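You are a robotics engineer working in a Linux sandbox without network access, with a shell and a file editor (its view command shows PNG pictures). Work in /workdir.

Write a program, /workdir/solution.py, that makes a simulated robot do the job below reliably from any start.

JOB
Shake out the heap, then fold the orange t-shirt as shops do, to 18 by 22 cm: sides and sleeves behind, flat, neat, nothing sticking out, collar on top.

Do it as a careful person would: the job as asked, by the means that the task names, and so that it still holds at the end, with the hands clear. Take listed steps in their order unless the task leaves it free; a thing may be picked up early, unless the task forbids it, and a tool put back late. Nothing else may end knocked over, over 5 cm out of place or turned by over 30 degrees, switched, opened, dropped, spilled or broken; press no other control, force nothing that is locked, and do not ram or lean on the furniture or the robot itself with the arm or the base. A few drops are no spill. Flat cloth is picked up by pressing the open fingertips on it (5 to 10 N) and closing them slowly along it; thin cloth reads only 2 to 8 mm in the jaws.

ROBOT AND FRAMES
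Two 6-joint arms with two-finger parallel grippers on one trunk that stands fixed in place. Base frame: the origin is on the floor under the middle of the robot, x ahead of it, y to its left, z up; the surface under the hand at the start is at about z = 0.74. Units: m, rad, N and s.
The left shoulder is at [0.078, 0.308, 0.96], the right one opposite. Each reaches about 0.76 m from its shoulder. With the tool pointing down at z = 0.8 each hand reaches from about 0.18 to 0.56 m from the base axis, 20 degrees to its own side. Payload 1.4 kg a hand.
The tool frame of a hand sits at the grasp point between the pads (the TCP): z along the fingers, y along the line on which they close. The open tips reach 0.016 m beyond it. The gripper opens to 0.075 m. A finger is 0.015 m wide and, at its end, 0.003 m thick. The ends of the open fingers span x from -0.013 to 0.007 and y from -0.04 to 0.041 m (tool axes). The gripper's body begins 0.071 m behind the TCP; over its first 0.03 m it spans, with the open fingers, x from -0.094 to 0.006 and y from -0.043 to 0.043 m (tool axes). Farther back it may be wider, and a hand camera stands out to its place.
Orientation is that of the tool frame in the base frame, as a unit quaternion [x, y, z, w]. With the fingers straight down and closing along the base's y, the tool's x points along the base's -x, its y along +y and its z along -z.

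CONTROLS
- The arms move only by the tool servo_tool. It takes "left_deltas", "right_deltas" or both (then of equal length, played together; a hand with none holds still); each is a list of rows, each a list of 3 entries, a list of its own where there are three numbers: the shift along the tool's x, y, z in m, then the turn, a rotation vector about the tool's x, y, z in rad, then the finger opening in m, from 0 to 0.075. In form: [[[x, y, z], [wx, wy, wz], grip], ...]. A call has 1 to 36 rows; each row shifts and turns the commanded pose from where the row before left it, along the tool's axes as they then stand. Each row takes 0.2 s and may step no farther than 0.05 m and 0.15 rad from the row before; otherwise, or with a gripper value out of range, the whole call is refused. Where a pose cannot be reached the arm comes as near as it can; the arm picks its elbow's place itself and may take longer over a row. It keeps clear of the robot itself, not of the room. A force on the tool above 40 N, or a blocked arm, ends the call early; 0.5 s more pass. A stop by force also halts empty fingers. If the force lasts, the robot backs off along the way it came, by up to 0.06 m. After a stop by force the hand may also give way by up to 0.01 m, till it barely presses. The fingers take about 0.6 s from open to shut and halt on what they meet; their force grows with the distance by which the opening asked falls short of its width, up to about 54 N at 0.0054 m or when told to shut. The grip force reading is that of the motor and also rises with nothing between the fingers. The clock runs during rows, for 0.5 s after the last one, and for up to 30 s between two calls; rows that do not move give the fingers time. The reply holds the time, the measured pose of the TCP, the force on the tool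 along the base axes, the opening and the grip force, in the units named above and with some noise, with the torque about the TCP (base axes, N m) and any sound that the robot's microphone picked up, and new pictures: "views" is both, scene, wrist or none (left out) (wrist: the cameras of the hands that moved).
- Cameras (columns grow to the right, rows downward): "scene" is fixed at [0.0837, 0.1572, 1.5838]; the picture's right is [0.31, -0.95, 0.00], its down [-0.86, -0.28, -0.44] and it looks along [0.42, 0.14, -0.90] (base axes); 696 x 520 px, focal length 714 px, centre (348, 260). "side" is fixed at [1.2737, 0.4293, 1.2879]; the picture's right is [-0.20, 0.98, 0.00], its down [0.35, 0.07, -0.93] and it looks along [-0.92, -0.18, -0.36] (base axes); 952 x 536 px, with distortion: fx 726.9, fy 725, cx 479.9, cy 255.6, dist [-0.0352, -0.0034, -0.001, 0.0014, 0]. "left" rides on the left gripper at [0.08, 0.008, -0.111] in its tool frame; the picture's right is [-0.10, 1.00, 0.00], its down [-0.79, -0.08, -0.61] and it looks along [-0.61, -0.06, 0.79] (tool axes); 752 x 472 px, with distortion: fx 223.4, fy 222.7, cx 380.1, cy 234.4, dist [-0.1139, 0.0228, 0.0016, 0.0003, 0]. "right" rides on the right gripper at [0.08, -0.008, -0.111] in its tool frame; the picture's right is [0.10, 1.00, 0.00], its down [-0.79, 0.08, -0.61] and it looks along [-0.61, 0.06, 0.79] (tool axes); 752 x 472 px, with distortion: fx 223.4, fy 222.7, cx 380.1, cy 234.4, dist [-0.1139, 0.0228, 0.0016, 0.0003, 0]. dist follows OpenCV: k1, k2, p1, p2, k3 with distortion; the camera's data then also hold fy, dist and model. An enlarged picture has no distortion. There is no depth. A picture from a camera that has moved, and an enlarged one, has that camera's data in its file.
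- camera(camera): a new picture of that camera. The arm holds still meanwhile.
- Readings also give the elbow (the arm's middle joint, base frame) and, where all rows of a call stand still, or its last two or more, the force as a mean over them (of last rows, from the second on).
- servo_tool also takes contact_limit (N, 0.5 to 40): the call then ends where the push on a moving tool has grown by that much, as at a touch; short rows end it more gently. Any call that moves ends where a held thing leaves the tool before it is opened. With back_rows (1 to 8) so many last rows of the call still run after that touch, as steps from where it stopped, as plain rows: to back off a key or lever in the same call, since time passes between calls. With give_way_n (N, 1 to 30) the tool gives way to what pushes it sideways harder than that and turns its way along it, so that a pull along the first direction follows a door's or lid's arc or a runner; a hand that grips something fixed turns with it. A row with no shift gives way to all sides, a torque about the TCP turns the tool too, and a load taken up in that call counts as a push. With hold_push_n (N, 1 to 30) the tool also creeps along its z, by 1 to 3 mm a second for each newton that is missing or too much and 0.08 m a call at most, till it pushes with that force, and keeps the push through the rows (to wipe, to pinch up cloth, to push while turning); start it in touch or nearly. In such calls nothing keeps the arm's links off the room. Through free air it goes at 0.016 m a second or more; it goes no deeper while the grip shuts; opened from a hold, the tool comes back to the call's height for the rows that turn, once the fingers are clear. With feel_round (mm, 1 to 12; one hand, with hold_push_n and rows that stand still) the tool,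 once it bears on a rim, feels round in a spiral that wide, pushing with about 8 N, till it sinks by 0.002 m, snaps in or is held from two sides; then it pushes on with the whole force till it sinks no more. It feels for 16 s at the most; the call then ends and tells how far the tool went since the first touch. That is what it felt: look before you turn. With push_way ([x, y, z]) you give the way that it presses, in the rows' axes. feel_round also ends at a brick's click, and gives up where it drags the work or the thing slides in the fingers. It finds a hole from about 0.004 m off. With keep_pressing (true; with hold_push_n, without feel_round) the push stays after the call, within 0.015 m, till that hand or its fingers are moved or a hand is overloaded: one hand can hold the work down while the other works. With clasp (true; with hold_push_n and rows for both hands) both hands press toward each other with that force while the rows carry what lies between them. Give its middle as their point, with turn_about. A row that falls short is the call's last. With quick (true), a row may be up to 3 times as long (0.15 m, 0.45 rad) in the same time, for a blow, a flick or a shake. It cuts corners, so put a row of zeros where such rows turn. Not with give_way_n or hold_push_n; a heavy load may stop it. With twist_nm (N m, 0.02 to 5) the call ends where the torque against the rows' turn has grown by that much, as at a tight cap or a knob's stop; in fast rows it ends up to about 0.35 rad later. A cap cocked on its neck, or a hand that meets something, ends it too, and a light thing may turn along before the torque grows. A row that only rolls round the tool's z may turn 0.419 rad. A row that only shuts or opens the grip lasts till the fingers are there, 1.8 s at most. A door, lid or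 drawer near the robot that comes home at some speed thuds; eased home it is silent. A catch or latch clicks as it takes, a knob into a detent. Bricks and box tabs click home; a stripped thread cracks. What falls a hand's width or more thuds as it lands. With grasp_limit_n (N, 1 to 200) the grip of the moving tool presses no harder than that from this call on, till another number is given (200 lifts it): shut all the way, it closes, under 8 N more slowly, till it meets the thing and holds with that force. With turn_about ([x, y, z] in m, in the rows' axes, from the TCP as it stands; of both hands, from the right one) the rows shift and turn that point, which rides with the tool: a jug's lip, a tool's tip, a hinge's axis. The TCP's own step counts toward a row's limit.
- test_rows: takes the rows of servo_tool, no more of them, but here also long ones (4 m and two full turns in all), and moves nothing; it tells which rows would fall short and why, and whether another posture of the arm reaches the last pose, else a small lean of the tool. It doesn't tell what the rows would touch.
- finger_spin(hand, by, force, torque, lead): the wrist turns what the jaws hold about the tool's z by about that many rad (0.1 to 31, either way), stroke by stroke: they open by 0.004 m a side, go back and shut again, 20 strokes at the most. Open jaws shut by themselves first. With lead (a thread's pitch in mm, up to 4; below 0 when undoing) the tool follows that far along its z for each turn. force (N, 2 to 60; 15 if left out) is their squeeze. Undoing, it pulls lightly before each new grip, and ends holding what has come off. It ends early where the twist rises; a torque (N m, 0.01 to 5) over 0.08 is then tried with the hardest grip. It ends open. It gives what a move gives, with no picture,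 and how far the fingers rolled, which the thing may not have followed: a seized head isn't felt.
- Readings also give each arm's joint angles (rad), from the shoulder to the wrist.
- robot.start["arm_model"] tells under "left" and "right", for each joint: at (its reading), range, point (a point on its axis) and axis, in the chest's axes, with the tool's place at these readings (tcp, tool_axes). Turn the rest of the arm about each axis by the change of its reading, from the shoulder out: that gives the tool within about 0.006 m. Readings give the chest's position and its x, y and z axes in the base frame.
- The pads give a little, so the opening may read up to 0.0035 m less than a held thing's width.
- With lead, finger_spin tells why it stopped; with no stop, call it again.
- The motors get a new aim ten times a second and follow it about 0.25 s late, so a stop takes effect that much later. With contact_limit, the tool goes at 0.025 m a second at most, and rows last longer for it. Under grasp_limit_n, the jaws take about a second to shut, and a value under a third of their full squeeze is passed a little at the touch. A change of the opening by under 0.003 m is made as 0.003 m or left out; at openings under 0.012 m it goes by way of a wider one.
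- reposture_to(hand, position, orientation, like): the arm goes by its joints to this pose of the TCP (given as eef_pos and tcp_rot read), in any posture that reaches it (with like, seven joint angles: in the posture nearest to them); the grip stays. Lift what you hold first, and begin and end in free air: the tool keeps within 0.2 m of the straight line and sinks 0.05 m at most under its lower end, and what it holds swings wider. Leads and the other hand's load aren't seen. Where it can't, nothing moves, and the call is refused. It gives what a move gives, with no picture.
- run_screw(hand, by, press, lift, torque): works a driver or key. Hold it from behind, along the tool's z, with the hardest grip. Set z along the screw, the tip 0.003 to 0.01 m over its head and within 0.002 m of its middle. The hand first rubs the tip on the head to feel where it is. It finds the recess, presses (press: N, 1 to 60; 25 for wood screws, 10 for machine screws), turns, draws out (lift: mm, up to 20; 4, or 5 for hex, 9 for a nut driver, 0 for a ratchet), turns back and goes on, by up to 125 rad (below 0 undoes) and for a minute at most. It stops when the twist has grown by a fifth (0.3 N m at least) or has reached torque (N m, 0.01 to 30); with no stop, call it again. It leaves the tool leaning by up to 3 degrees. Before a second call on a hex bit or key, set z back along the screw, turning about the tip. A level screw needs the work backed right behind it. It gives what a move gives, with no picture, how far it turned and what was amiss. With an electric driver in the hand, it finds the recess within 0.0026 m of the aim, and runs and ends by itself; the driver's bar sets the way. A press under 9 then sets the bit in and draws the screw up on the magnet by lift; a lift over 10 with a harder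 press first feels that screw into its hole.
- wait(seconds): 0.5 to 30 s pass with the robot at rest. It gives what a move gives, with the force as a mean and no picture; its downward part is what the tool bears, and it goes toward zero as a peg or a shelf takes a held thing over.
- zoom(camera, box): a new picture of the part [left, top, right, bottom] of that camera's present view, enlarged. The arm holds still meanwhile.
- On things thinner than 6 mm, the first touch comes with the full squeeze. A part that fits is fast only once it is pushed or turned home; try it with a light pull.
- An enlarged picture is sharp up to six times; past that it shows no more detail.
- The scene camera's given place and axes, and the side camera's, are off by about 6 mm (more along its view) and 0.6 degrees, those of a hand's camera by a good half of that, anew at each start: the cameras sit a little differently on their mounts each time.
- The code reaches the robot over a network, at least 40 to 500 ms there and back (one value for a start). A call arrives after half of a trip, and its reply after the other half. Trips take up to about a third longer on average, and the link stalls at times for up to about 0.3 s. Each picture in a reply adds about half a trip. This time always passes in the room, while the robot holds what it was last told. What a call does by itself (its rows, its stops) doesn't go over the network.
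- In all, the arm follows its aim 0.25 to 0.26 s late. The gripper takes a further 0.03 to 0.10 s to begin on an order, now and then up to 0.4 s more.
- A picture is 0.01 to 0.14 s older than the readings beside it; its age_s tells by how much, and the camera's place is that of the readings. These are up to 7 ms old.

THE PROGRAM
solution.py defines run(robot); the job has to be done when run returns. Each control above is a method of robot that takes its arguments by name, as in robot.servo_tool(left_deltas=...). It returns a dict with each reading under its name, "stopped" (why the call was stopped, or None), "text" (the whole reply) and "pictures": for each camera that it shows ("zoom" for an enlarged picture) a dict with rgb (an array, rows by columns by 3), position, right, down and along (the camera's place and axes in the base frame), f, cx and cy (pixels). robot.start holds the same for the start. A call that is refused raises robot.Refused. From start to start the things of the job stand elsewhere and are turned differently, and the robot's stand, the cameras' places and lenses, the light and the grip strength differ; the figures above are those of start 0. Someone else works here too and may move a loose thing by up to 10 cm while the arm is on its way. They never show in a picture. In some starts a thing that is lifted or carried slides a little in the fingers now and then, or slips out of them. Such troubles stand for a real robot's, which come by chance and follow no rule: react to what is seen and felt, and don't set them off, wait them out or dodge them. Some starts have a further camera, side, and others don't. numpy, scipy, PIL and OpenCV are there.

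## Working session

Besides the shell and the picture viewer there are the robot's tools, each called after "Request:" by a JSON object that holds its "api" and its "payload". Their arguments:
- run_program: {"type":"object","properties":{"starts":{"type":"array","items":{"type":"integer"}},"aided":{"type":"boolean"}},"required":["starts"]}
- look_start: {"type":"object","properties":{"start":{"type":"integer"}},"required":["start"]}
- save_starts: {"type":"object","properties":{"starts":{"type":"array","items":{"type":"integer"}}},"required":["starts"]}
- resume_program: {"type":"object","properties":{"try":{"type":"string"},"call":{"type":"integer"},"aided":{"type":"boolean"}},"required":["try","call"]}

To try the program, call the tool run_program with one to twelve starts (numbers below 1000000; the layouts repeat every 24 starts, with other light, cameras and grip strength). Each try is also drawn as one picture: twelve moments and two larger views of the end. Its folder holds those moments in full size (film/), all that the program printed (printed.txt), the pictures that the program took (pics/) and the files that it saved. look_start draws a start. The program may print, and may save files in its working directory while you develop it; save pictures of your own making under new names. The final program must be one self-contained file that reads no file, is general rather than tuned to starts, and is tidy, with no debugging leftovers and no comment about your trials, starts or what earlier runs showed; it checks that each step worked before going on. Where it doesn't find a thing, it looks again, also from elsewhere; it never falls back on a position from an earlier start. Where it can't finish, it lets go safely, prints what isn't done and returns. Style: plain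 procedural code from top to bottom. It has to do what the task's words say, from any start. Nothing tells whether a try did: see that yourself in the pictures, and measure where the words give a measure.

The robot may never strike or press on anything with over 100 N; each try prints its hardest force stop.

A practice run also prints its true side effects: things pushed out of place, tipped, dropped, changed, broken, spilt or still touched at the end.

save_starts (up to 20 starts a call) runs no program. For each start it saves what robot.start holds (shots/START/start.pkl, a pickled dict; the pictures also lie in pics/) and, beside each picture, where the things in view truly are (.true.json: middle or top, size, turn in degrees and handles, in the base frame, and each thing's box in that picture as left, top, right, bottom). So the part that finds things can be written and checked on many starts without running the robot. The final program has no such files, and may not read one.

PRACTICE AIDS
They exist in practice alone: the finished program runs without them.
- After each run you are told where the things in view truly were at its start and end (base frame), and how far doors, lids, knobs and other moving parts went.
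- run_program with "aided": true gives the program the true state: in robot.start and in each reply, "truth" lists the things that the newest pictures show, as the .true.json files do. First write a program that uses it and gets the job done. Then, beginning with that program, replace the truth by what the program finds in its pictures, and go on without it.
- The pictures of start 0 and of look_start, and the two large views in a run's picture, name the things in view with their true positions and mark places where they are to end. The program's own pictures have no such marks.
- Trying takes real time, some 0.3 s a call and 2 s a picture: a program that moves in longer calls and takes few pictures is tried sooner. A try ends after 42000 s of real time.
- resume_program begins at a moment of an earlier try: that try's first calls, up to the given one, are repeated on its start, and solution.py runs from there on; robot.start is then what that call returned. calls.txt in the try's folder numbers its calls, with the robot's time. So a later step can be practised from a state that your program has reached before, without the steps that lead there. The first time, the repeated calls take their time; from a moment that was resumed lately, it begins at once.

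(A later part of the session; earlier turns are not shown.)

View /workdir/view/a.png

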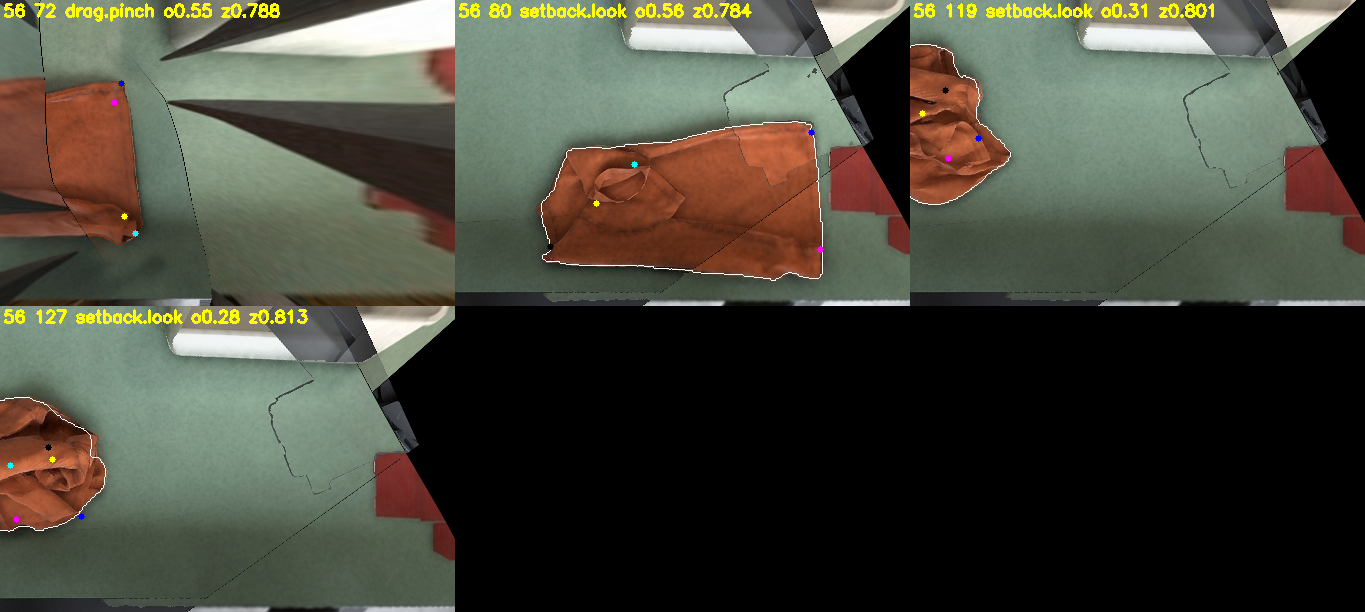

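```bash
cd /workdir/dev; wc -l *.py; cat core.py
```

```text
    10 c1.py
     9 c2.py
    72 c3.py
    14 c4.py
    25 c5.py
    22 calib0.py
    16 cl.py
    17 col.py
   377 core.py
   350 core5.py
    50 devlog.py
    69 exp2.py
    28 exp3.py
    36 exp4.py
   289 exp5.py
   292 exp6.py
    23 exp7.py
    34 exp8a.py
   210 hands.py
   205 hands6.py
    20 hi.py
   425 job.py
    23 kin.py
    65 lib0.py
    84 mock.py
    22 pr.py
    11 sn.py
    29 snaps.py
    28 t1.py
    36 vis.py
  2891 total
"""Shakes out a heaped t-shirt and folds it as shops do. Lengths are in m, in the base frame."""
from itertools import product

import cv2
import numpy as np
from scipy.ndimage import distance_transform_edt
from scipy.spatial.distance import cdist
from scipy.spatial.transform import Rotation

HANDS = ("left", "right")
ARM_BASE = {"left": np.array([0.06, 0.3]), "right": np.array([0.06, -0.3])}
TABLE = 0.74
FINGERTIP = 0.016
UP = np.array([0.0, 0.0, 1.0])

CELL = 0.002
GRID_ORIGIN = np.array([0.04, -0.40])
GRID_SHAPE = (400, 660)
GRID = GRID_ORIGIN + CELL * np.stack(np.indices(GRID_SHAPE), -1)

aim = {}      # hand -> the commanded position, orientation and opening
reading = {}  # the newest readings
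droop = {}    # hand -> how far it truly is turned from its reading, in the wrist's axes
shift = {}    # hand -> how far it truly is from its reading, near the table
cast = {}     # camera -> the table's tint in its pictures
table = {}    # the map of the table's speckle, and where the table is free


class Setback(Exception):
    """A step did not work; the shirt has to be looked at and taken up anew."""


def unit(vector):
    return vector / np.linalg.norm(vector)


def direction(angle):
    return np.array([np.cos(angle), np.sin(angle)])


def angle_of(vector):
    return np.arctan2(vector[1], vector[0])


def turn(vector):
    return Rotation.from_rotvec(vector).as_matrix()


def at(xy, z):
    return np.array([xy[0], xy[1], z])


# ---------------------------------------------------------------- arms

def facing(heading, tilt=0.0):
    """Fingers down, closing across the heading, their tips tilted toward it."""
    return Rotation.from_euler("ZY", [heading, np.pi - tilt]).as_matrix()


def wrist_angles(hand, position, orientation):
    """The tool's pitch in the arm's plane, its lean out of that plane, and its roll."""
    x, y, z = orientation.T
    out = at(unit((position - 0.166 * z - 0.044 * x)[:2] - ARM_BASE[hand]), 0)
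    pitch = np.arctan2(z @ out, -z[2])
    back = -out * np.cos(pitch) - UP * np.sin(pitch)
    return np.array([pitch, np.arcsin(z @ np.cross(UP, out)), np.arctan2(-back @ y, back @ x)])


def tool_axes(hand, position, pitch, lean, roll):
    """The orientation that these wrist angles give at this position."""
    span = position[:2] - ARM_BASE[hand]
    aside = 0.166 * np.sin(lean) + 0.044 * np.sin(roll) * np.cos(lean)
    azimuth = angle_of(span) - np.arcsin(np.clip(aside / np.linalg.norm(span), -1, 1))
    return Rotation.from_euler("ZY", [azimuth, np.pi - pitch]).as_matrix() @ \
        Rotation.from_euler("XZ", [-lean, roll]).as_matrix()


def reach_margin(hand, position, pitch, lean, roll):
    """Above zero where the arm reaches the pose; the pitch may be an array."""
    aside = 0.166 * np.sin(lean) + 0.044 * np.sin(roll) * np.cos(lean)
    along = 0.074 + 0.166 * np.cos(lean) - 0.044 * np.sin(roll) * np.sin(lean)
    back = 0.044 * np.cos(roll)
    radius = np.sqrt(max(np.sum((position[:2] - ARM_BASE[hand]) ** 2) - aside ** 2, 0))
    out = radius - along * np.sin(pitch) + back * np.cos(pitch) - 0.02
    up = position[2] + along * np.cos(pitch) + back * np.sin(pitch) - 0.96
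    stretch = np.hypot(out, up)
    upper, fore, d = 0.264, 0.2522, np.clip(stretch, 0.02, 0.516)
    shoulder = np.arctan2(out, up) - np.arccos((upper ** 2 + d ** 2 - fore ** 2) / (2 * upper * d))
    elbow = np.pi + 0.24 - np.arccos((upper ** 2 + fore ** 2 - d ** 2) / (2 * upper * fore))
    wrist = np.pi - pitch - shoulder - elbow
    return np.min([(0.504 - stretch) * 10, 1.49 - abs(wrist), 3.0 - elbow, 2.0 - shoulder, shoulder + 1.45], 0)


def reachable(hand, position, angles):
    """These wrist angles, with the pitch changed as little as the arm needs to get there."""
    pitches = angles[0] + np.array(sorted(np.arange(-95, 96) * 0.02, key=abs))
    margins = reach_margin(hand, position, pitches, *angles[1:])
    return np.array([pitches[np.argmax(np.minimum(margins, 0))], angles[1], np.clip(angles[2], -2.0, 2.0)])


def path_to(hand, start, goal, fractions):
    """Reachable poses along the straight line from one aim to the next."""
    first = wrist_angles(hand, *start[:2])
    last = reachable(hand, goal[0], wrist_angles(hand, *goal[:2]))
    poses = []
    for f in fractions:
        position = start[0] + f * (goal[0] - start[0])
        angles = reachable(hand, position, first + f * (last - first))
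        poses.append((position, tool_axes(hand, position, *angles), start[2] + f * (goal[2] - start[2])))
    return poses


def rows_through(poses):
    """The rows of servo_tool that lead through these poses."""
    return [[(a[1].T @ (b[0] - a[0])).tolist(), Rotation.from_matrix(a[1].T @ b[1]).as_rotvec().tolist(),
             float(np.clip(b[2], 0, 0.075))] for a, b in zip(poses, poses[1:])]


def to(position=None, orientation=None, opening=None):
    """A hand's next aim; what is left out stays."""
    return None if position is None else np.array(position, float), orientation, opening


def take_readings(reply):
    reading.update({key: value for key, value in reply.items() if key != "pictures"})


def measured(hand):
    return np.array(reading[hand + "_eef_pos"]), Rotation.from_quat(reading[hand + "_tcp_rot"]).as_matrix()


def move(robot, *waypoints, step=0.048, views="none", lag=0.04, **options):
    """Moves through waypoints, each {hand: to(...)}, and gives the last reply's pictures."""
    hands = [hand for hand in HANDS if any(hand in waypoint for waypoint in waypoints)]
    poses = {hand: [aim[hand]] for hand in hands}
    widest_turn = 0.44 if options.get("quick") else 0.147
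    for waypoint in waypoints:
        starts = {hand: poses[hand][-1] for hand in hands}
        goals = {hand: [old if new is None else new for old, new in zip(starts[hand], waypoint.get(hand, to()))]
                 for hand in hands}
        count = max(1, *(int(np.linalg.norm(goals[h][0] - starts[h][0]) / step + 0.99) for h in hands))
        for _ in range(8):
            legs = {h: path_to(h, starts[h], goals[h], np.arange(1, count + 1) / count) for h in hands}
            widest = max(np.linalg.norm(row[1]) for h in hands for row in rows_through([starts[h]] + legs[h]))
            if widest < widest_turn:
                break
            count = int(count * min(widest / widest_turn, 4) + 1)
        for hand in hands:
            poses[hand] += legs[hand]
    rows = {hand: rows_through(poses[hand]) for hand in hands}
    total = len(rows[hands[0]])
    for first in range(0, total, 36):
        last = min(first + 36, total)
        reply = robot.servo_tool(views=views if last == total else "none", **options,
                                 **{hand + "_deltas": rows[hand][first:last] for hand in hands})
        take_readings(reply)
        aim.update({hand: poses[hand][last] for hand in hands})
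        astray = max(np.linalg.norm(measured(hand)[0] - aim[hand][0]) for hand in hands)
        if reply["stopped"] or astray > lag:
            aim.update({hand: measured(hand) + aim[hand][2:] for hand in hands})
            raise Setback(reply["stopped"] or "a hand fell short of its aim")
    return reply["pictures"]


# ---------------------------------------------------------------- pictures

def project(view, points):
    """The pixels at which a view shows these points; far outside it for points that it can't show."""
    local = (points - view["position"]).astype(np.float32) @ view["axes"].astype(np.float32)
    depth = np.maximum(local[..., 2], 1e-3)
    x, y = local[..., 0] / depth, local[..., 1] / depth
    r2 = np.minimum(x * x + y * y, 6)
    k1, k2, p1, p2, k3 = map(float, view.get("dist", np.zeros(5)))
    radial = 1 + r2 * (k1 + r2 * (k2 + r2 * k3))
    u = view["cx"] + view["f"] * (x * radial + 2 * p1 * x * y + p2 * (r2 + 2 * x * x))
    v = view["cy"] + view.get("fy", view["f"]) * (y * radial + p1 * (r2 + 2 * y * y) + 2 * p2 * x * y)
    return np.stack([np.where(r2 < 6, u, -1e3), v], -1) - 0.5


def place_view(view, error):
    """Puts a view's camera where it truly is: turned about its pivot and shifted by the six errors."""
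    rotation = turn(error[:3])
    view["error"] = error
    view["axes"] = rotation @ view["read_axes"]
    view["position"] = view["pivot"] + rotation @ (view["read_position"] - view["pivot"]) + error[3:]


def tints_of(image):
    """How magenta and how warm each pixel is, and the logarithm of its brightness."""
    red, green, blue = cv2.split(np.log(image.astype(np.float32) + 3))
    return cv2.merge([red + blue - 2 * green, red - blue]), np.maximum(red, green)


def table_tint(camera, image):
    """The tint that the green table has in this camera."""
    tints, light = tints_of(cv2.blur(image, (4, 4))[::6, ::6])
    tints = tints[light > 3.8]
    if camera not in cast:
        cast[camera] = np.median(tints[tints[:, 0] < np.percentile(tints[:, 0], 25)], 0)
    for _ in range(3):
        alike = tints[np.linalg.norm(tints - cast[camera], axis=1) < 0.12]
        if len(alike) > 800:
            cast[camera] = np.median(alike, 0)
    return cast[camera]


def new_view(camera, picture):
    """A picture with its camera's place as far as it is known so far."""
    view = dict(picture, camera=camera, table_tint=table_tint(camera, picture["rgb"]),
                read_position=np.array(picture["position"]),
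                read_axes=np.array([picture[key] for key in ("right", "down", "along")]).T)
    if camera in HANDS:
        view["pivot"], orientation = measured(camera)
        view["wrist"] = wrist_axes(camera, view["pivot"], orientation)
        view["doubt"] = np.array([0.06] * 3 + [0.005] * 3)
        place_view(view, np.r_[view["wrist"] @ droop[camera], 0, 0, 0])
    else:
        view["pivot"] = view["read_position"]
        view["doubt"] = np.array([0.01] * 3 + [0.007] * 3)
        place_view(view, table.get("scene_error", np.zeros(6)))
    return view


def wrist_axes(hand, position, orientation):
    """The tool's axes without its roll."""
    return orientation @ turn([0, 0, -wrist_angles(hand, position, orientation)[2]])


def from_above(view, height=0.0):
    """The view's picture laid on the grid, for things of this height."""
    coarse = GRID[1::4, 1::4] + CELL / 2
    pixels = project(view, np.dstack([coarse, np.full(coarse.shape[:2], TABLE + height)]))
    pixels = cv2.resize(pixels.astype(np.float32), GRID_SHAPE[::-1])
    return cv2.remap(view["rgb"], pixels, None, cv2.INTER_LINEAR)


def disc(radius):
    return cv2.getStructuringElement(cv2.MORPH_ELLIPSE, (2 * round(radius / CELL) + 1,) * 2)


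def shaped(mask, operation, radius):
    return cv2.morphologyEx(mask.astype(np.uint8), operation, disc(radius)) > 0


def colours(view, height=0.0):
    """Masks, on the grid, of the bare table and of the orange cloth."""
    tints, light = tints_of(cv2.GaussianBlur(from_above(view, height), (0, 0), 0.7))
    magenta, warmth = cv2.split(tints - view["table_tint"])
    bare = (abs(magenta) < 0.15) & (abs(warmth) < 0.3) & (light > 3.3)
    return bare, (warmth > 0.55) & (magenta > 0.05) & (magenta < 0.8) & (light > 3.3)


def speckle(view):
    """The table's fine texture in this view, and how much each cell of it is worth."""
    image = from_above(view)
    bare = shaped(shaped(colours(view)[0], cv2.MORPH_CLOSE, 0.002), cv2.MORPH_ERODE, 0.006).astype(np.float32)
    light = np.log(image.sum(2, dtype=np.float32) + 10)
    ground = cv2.GaussianBlur(light * bare, (0, 0), 3) / (cv2.GaussianBlur(bare, (0, 0), 3) + 1e-6)
    texture = np.clip(cv2.GaussianBlur(light, (0, 0), 0.8) - ground, -0.03, 0.03) * bare
    height = view["position"][2] - TABLE
    pixel = (np.sum((GRID - view["position"][:2]) ** 2, -1) + height ** 2) / height / view["f"]
    return texture, (bare * (pixel < 0.006) / (1 + (pixel / CELL) ** 4)).astype(np.float32)


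def matches(first, second, search):
    """Pairs of points at which two speckle maps show the same spot of the table."""
    half, reach = 14, round(search / CELL)
    cover = [cv2.blur((worth > 0).astype(np.float32), (2 * half + 1,) * 2) for _, worth in (first, second)]
    edge, pairs = half + reach, []
    spots = np.argwhere(((cover[0] > 0.9) & (cover[1] > 0.7))[edge:-edge:14, edge:-edge:14]) * 14 + edge
    for i, j in spots[::len(spots) // 120 + 1]:
        score = cv2.matchTemplate(second[0][i - edge:i + edge + 1, j - edge:j + edge + 1],
                                  first[0][i - half:i + half + 1, j - half:j + half + 1], cv2.TM_CCOEFF_NORMED)
        _, best, _, (b, a) = cv2.minMaxLoc(score)
        if best > 0.28 + 3 * search and 0 < a < 2 * reach and 0 < b < 2 * reach:
            before, after = score[[a - 1, a], [b, b - 1]], score[[a + 1, a], [b, b + 1]]
            peak = (after - before) / (2 * (2 * best - before - after) + 1e-9)
            pairs.append([GRID[i, j], GRID[i, j] + CELL * (peak + (a - reach, b - reach))])
    return np.array(pairs).reshape(-1, 2, 2)


def on_table(view, rays):
    """Where rays of a view meet the table, and how these points move with its six errors."""
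    rays = rays @ view["axes"].T
    points = view["position"] + rays * (TABLE - view["position"][2]) / rays[:, 2:]
    arms = points - view["pivot"] - view["error"][3:]
    motion = np.stack([np.cross(axis, arms) for axis in np.eye(3)] + [arms * 0 + axis for axis in np.eye(3)], -1)
    return points[:, :2], motion[:, :2] - (rays[:, :2] / rays[:, 2:])[..., None] * motion[:, 2:]


def rays_to(view, points):
    return (np.c_[points, np.full(len(points), TABLE)] - view["position"]) @ view["axes"]


def align(views, search):
    """Corrects the cameras' places so that the table's speckle agrees with the map, or else among the views."""
    maps = [speckle(view) for view in views]
    if "texture" in table:
        known = (table["texture"] / (table["worth"] + 1e-6), table["worth"])
        links = [(a, None, matches(maps[a], known, search)) for a in range(len(views))]
    else:
        links = [(a, b, matches(maps[a], maps[b], search)) for a in range(len(views)) for b in range(a)]
    links = [(a, b, rays_to(views[a], pairs[:, 0]), pairs[:, 1] if b is None else rays_to(views[b], pairs[:, 1]))
             for a, b, pairs in links if len(pairs) > 4]
    prior = np.concatenate([view["doubt"] for view in views]) ** -2.0
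    for tolerance in np.geomspace(search / 2, 0.001, 8):
        normal, gradient = np.diag(prior), prior * np.concatenate([view["error"] for view in views])
        agreed = np.zeros(len(views))
        for a, b, rays, other in links:
            slope = np.zeros((len(rays), 2, len(views), 6))
            points, slope[:, :, a] = on_table(views[a], rays)
            if b is not None:
                other, motion = on_table(views[b], other)
                slope[:, :, b] = -motion
            gaps = points - other
            trust = 1 / (1 + np.sum(gaps ** 2, 1) / tolerance ** 2)
            agreed[[a, a if b is None else b]] += np.sum(trust > 0.3)
            slope = slope.reshape(gaps.size, -1)
            weighted = slope.T * np.repeat(trust, 2) / 0.002 ** 2
            normal, gradient = normal + weighted @ slope, gradient + weighted @ gaps.ravel()
        for view, change in zip(views, np.linalg.solve(normal, gradient).reshape(-1, 6)):
            place_view(view, view["error"] - change)
    for view, count in zip(views, agreed):
        view["agreed"] = count


def remember(view):
    """Adds an aligned view to the map of the table and to what is known of its camera."""
    texture, worth = speckle(view)
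    table["texture"] = table.get("texture", 0) + texture * worth
    table["worth"] = table.get("worth", 0) + worth
    if view["camera"] in HANDS:
        droop[view["camera"]] = view["wrist"].T @ view["error"][:3]
    else:
        table["scene_error"] = view["error"]


def views_of(pictures):
    """The pictures of a reply, each with its camera's true place."""
    views = []
    for camera, picture in pictures.items():
        view = new_view(camera, picture)
        if camera in HANDS:
            guess = view["error"]
            align([view], 0.02)
            if view["agreed"] >= 8:
                remember(view)
            else:
                place_view(view, guess)
        views.append(view)
    return views


def shirt_mask(views, height=0.003):
    """The shirt's outline from above: what some view shows orange and none shows bare, its print filled in."""
    seen = [colours(view, height) for view in views]
    bare = np.any([shaped(masks[0], cv2.MORPH_OPEN, 0.002) for masks in seen], 0)
    cloth = np.any([masks[1] for masks in seen], 0) & ~bare & table["top"]
    outlines = cv2.findContours(shaped(cloth, cv2.MORPH_OPEN, 0.002).astype(np.uint8), cv2.RETR_EXTERNAL,
                                cv2.CHAIN_APPROX_SIMPLE)[0]
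    mask = np.zeros(GRID_SHAPE, np.uint8)
    if outlines:
        cv2.drawContours(mask, [max(outlines, key=cv2.contourArea)], 0, 1, -1)
    return (mask > 0) & ~bare


def chart_table(views):
    """Aligns the first views with each other and notes where the table is, and where it is free."""
    for search in (0.05, 0.014, 0.008):
        align(views, search)
    for view in views:
        remember(view)
    bare = shaped(np.any([colours(view)[0] for view in views], 0), cv2.MORPH_OPEN, 0.01)
    hull = cv2.convexHull(cv2.findNonZero((table["worth"] > 0.05).astype(np.uint8)))
    table["top"] = shaped(cv2.fillConvexPoly(np.zeros(GRID_SHAPE, np.uint8), hull, 1), cv2.MORPH_DILATE, 0.02)
    cloth = shaped(shirt_mask(views), cv2.MORPH_DILATE, 0.02)
    table["free"] = shaped(bare | cloth, cv2.MORPH_CLOSE, 0.03)
```

```bash
cd /workdir/dev; cat hands.py
```

```text
# ---------------------------------------------------------------- handling cloth

HULL = np.array([[x, y, z] for x in (-0.094, -0.045, 0.006) for y in (-0.055, 0, 0.055) for z in (-0.075, -0.12)] +
                [[0.1, y, z] for y in (-0.025, 0.025) for z in (-0.1, -0.13)] + [[0, -0.04, -0.2], [0, 0.04, -0.2]])
BEAM = np.array([0.172, 0.47, 0.89])
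BRISK = {"quick": True, "step": 0.08}
SQUEEZE = {"grasp_limit_n": 45}


def wrapped(angle):
    return (angle + np.pi) % (2 * np.pi) - np.pi


def cells(points):
    """The grid's indices of these points."""
    indices = np.clip(np.round((points[..., :2] - GRID_ORIGIN) / CELL), 0, np.array(GRID_SHAPE) - 1).astype(int)
    return indices[..., 0], indices[..., 1]


def headed(hand, position, heading, opening=None):
    """An aim with the fingers down and as near to this heading as the wrist turns."""
    radial = angle_of(np.asarray(position[:2]) - ARM_BASE[hand])
    return to(position, facing(radial + np.clip(wrapped(heading - radial), -1.85, 1.85)), opening)


def tilt_of(orientation):
    return np.arcsin(-orientation[2, 0])


def ways_to_stand(hand, spot, closing, heading, tilt):
    """The best orientations in which the fingertips reach a spot on the table, clear of the robot's beam and of
    other things, closing as nearly as they can along a direction, near to a heading and a tilt; with their costs."""
    changes, sides, tilts = np.meshgrid(np.arange(-1.5, 1.51, 0.125), (-1, 1), np.arange(-0.52, 0.62, 0.08))
    headings = angle_of(closing) + sides * np.pi / 2 + changes
    costs = (3 * abs(changes) + abs(tilts - tilt) + 0.4 * abs(wrapped(headings - heading))).ravel()
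    orientations = Rotation.from_euler("ZY", np.c_[headings.ravel(), np.pi - tilts.ravel()]).as_matrix()
    positions = at(spot, TABLE) - FINGERTIP * orientations[:, :, 2]
    hulls = positions[:, None] + HULL @ orientations.transpose(0, 2, 1)
    touching = ~table["free"][cells(hulls)] & (hulls[..., 0] > 0.4) & (hulls[..., 2] < TABLE + 0.1)
    clear = ~np.any(touching | np.all(hulls < BEAM, 2), 1)
    ways = []
    for k in sorted(np.flatnonzero(clear), key=costs.__getitem__):
        wrist = wrist_angles(hand, positions[k], orientations[k])
        if abs(wrist[2]) < 1.9 and all(reach_margin(hand, positions[k] + UP * dz, *wrist) > 0 for dz in (-0.02, 0.03)):
            ways.append((costs[k], orientations[k], hulls[k]))
            if len(ways) == 60:
                break
    return ways


def stances_for(wishes):
    """An orientation for each hand's wish (spot, closing, heading, tilt), such that the hands keep apart."""
    ways = [ways_to_stand(hand, *wishes[hand]) if hand in wishes else
            [(0, aim[hand][1], aim[hand][0] + HULL @ aim[hand][1].T)] for hand in HANDS]
    for left, right in sorted(product(*ways), key=lambda both: both[0][0] + both[1][0]):
        leaning_apart = min(tilt_of(left[1]), tilt_of(right[1])) > 0.5
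        if cdist(left[2], right[2]).min() > (0.015 if leaning_apart else 0.05):
            return {hand: way[1] for hand, way in zip(HANDS, (left, right)) if hand in wishes}
    raise Setback("the hands can't reach the cloth")


def tips_at(hand, spot, height, orientation, opening=None):
    """The aim that truly brings the fingertips this high over a spot."""
    position = at(spot, TABLE + height) - FINGERTIP * orientation[:, 2] - shift[hand]
    return to(position, turn(-wrist_axes(hand, position, orientation) @ droop[hand]) @ orientation, opening)


def above(hand, height):
    return to(aim[hand][0] + UP * height)


def hover(robot, spots, stances, opening):
    """Brings the hands just over their spots and gives what each one's camera sees from there."""
    shift.update({hand: np.zeros(3) for hand in spots})
    ways = [{hand: tips_at(hand, spots[hand], height, stances[hand], opening) for hand in spots}
            for height in (0.135, 0.085, 0.06, 0.055)]
    views = {view["camera"]: view for view in views_of(move(robot, *ways, views="wrist", **BRISK))}
    for hand in spots:
        shift[hand] = views[hand]["error"][3:] + (measured(hand)[0] - aim[hand][0]) * [0.5, 0.5, 0]
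    return views


def press_and_close(robot, spots, stances):
    """Presses the open fingertips on their spots and closes them; an arm is softer the farther it reaches."""
    depths = {hand: 0.007 + 0.045 * np.sum((spots[hand] - ARM_BASE[hand]) ** 2) for hand in spots}
    ways = [{hand: tips_at(hand, spots[hand], height - share * depths[hand], stances[hand]) for hand in spots}
            for height, share in ((0.03, 0), (0.012, 0), (0.006, 0.5), (0.001, 1), (0, 1))]
    shut = {hand: to(opening=0.0) for hand in spots}
    try:
        move(robot, *ways, shut, lag=0.05, **SQUEEZE)
    except Setback:  # stopped by the force of the table: the fingers are down already
        move(robot, shut, **SQUEEZE)


def farthest(mask, way, near=None, within=0.0):
    """The point of a mask that lies farthest in a direction, of those near a point if one is given."""
    points = GRID[mask]
    if near is not None:
        points = points[np.linalg.norm(points - near, axis=1) < within]
    if len(points) < 30:
        raise Setback("no cloth is where it was expected")
    return points[np.argpartition(points @ way, -5)[-5:]].mean(0)


def tip_of(mask, way):
    """The outline's farthest corner in a direction, and the way that it points."""
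    points, tip = GRID[mask], None
    for _ in range(2):
        tip = farthest(mask, way, tip, 0.05)
        outward = unit(tip - points[np.linalg.norm(points - tip, axis=1) < 0.045].mean(0))
        way = unit(way + outward)
    return tip, unit(way + outward)


def grip(corner, outward, heading, inward=None, aside=0.0, search=0.06, tilt=0.0):
    """Where to pinch: at a corner that points outward, looked for again from near, and closing along inward."""
    return {"corner": corner, "outward": outward, "heading": heading, "tilt": tilt, "aside": aside, "search": search,
            "inward": -outward if inward is None else inward}


def holds_cloth(hand):
    return reading[hand + "_width"] > 0.0006


def check_hold(hands):
    for hand in hands:
        if not holds_cloth(hand):
            raise Setback("the %s hand holds no cloth" % hand)


def plan_pinch(grips, inset):
    """The spots this far inside the cloth's edge, and the hands' stances over them."""
    spots = {hand: g["corner"] + g["aside"] + g["inward"] * inset for hand, g in grips.items()}
    return spots, stances_for({hand: (spots[hand], g["inward"], g["heading"], g["tilt"]) for hand, g in grips.items()})


def pinch(robot, grips, bite=0.034, overhang=-0.004):
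    """Pinches up the cloth's edge, the outer finger overhanging it; gives the points under the inner fingers,
    with the hands' orientations."""
    held = {}
    for _ in range(3):
        gap = bite + overhang
        views = hover(robot, *plan_pinch(grips, bite - gap / 2), gap)
        for hand, g in grips.items():
            if g["search"]:
                old = g["corner"]  #dev
                g["corner"] = farthest(shirt_mask([views[hand]]), g["outward"], g["corner"], g["search"])
                note('  pinch', hand, old, 'moved', (g['corner'] - old) * 1000, 'agreed', views[hand]['agreed'], 'shift', shift[hand] * 1000)
        spots, stances = plan_pinch(grips, bite - gap / 2)
        for hand, g in grips.items():
            closing = stances[hand][:2, 1]
            held[hand] = spots[hand] + np.sign(closing @ g["inward"]) * closing * gap / 2, stances[hand]
        snap(list(views.values()), None, [p for h in grips for p in (grips[h]['corner'], held[h][0])], '.pinch')
        press_and_close(robot, spots, stances)
        for h in grips: note('  closed', h, 'bite', bite, overhang, 'head', round(np.degrees(wrapped(angle_of(stances[h][:2, 1]) - np.pi / 2))), 'tilt', round(np.arccos(-stances[h][2, 2]), 2), 'off', round(np.degrees(np.arccos(min(1, abs(stances[h][:2, 1] @ grips[h]['inward']))))), 'lag', (measured(h)[0] - aim[h][0]) * 1000, reading[h + '_ft_force'][2], 'w', reading[h + '_width'], reading[h + '_finger_force'])  #dev
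        grips = {hand: g for hand, g in grips.items() if not holds_cloth(hand)}
        if not grips:
            return held
        move(robot, {hand: above(hand, 0.06) for hand in grips})
        bite, overhang = bite + 0.008, min(overhang, 0.004)
    raise Setback("the fingers catch no cloth")


def shake(robot, hands):
    low, high = ({hand: above(hand, height) for hand in hands} for height in (-0.07, 0))
    move(robot, low, high, low, high, step=0.14, quick=True)
    check_hold(hands)


def let_go(robot, hands, rise=0.06):
    move(robot, {hand: to(opening=0.04) for hand in hands}, {hand: above(hand, rise) for hand in hands}, lag=0.06)


def span():
    return np.linalg.norm(measured("left")[0] - measured("right")[0])


def stretch(robot):
    """Draws the hands apart till the cloth between them is just taut, and gives their distance."""
    while True:
        check_hold(HANDS)
        apart = aim["left"][0] - aim["right"][0]
        note('  stretch', np.linalg.norm(apart), span())
        if np.linalg.norm(apart) - span() > 0.0105 or span() > 0.53:
            return span()
        step = 0.016 * unit(apart)
        move(robot, {"left": to(aim["left"][0] + step), "right": to(aim["right"][0] - step)})


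def carry_over(robot, held, targets, landing=0.012, arch=0.3):
    """Carries pinched edges over in an arc, and brushes them flat in letting go."""
    arrivals = stances_for({hand: (targets[hand], axes[:2, 1], angle_of(axes[:2, 1]) - np.pi / 2, tilt_of(axes))
                            for hand, (_, axes) in held.items()})
    ways = []
    for angle in np.linspace(0.7, np.pi, 6):
        ways.append({})
        for hand, (start, orientation) in held.items():
            spot = start + (targets[hand] - start) * (1 - np.cos(angle)) / 2
            rise = (0.012 + arch * np.linalg.norm(targets[hand] - start)) * np.sin(angle)
            ways[-1][hand] = tips_at(hand, spot, landing * (0.5 + angle / 2 / np.pi) + rise,
                                     orientation if angle < 1.5 else arrivals[hand])
    snap(views_of(move(robot, *ways, step=0.035, views="both")), None, list(targets.values()), '.over')  #dev= move(robot, *ways, step=0.035)
    note('  over', [(h, measured(h)[0], (measured(h)[0] - aim[h][0]) * 1000, reading[h + '_width']) for h in held])
    check_hold(held)
    onward = {hand: at(unit(targets[hand] - held[hand][0]), 0) for hand in held}
    move(robot, {hand: to(opening=0.016) for hand in held},
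         {hand: to(aim[hand][0] + 0.02 * onward[hand] + 0.004 * UP, None, 0.04) for hand in held},
         {hand: to(aim[hand][0] + 0.03 * onward[hand] + 0.05 * UP) for hand in held})
```

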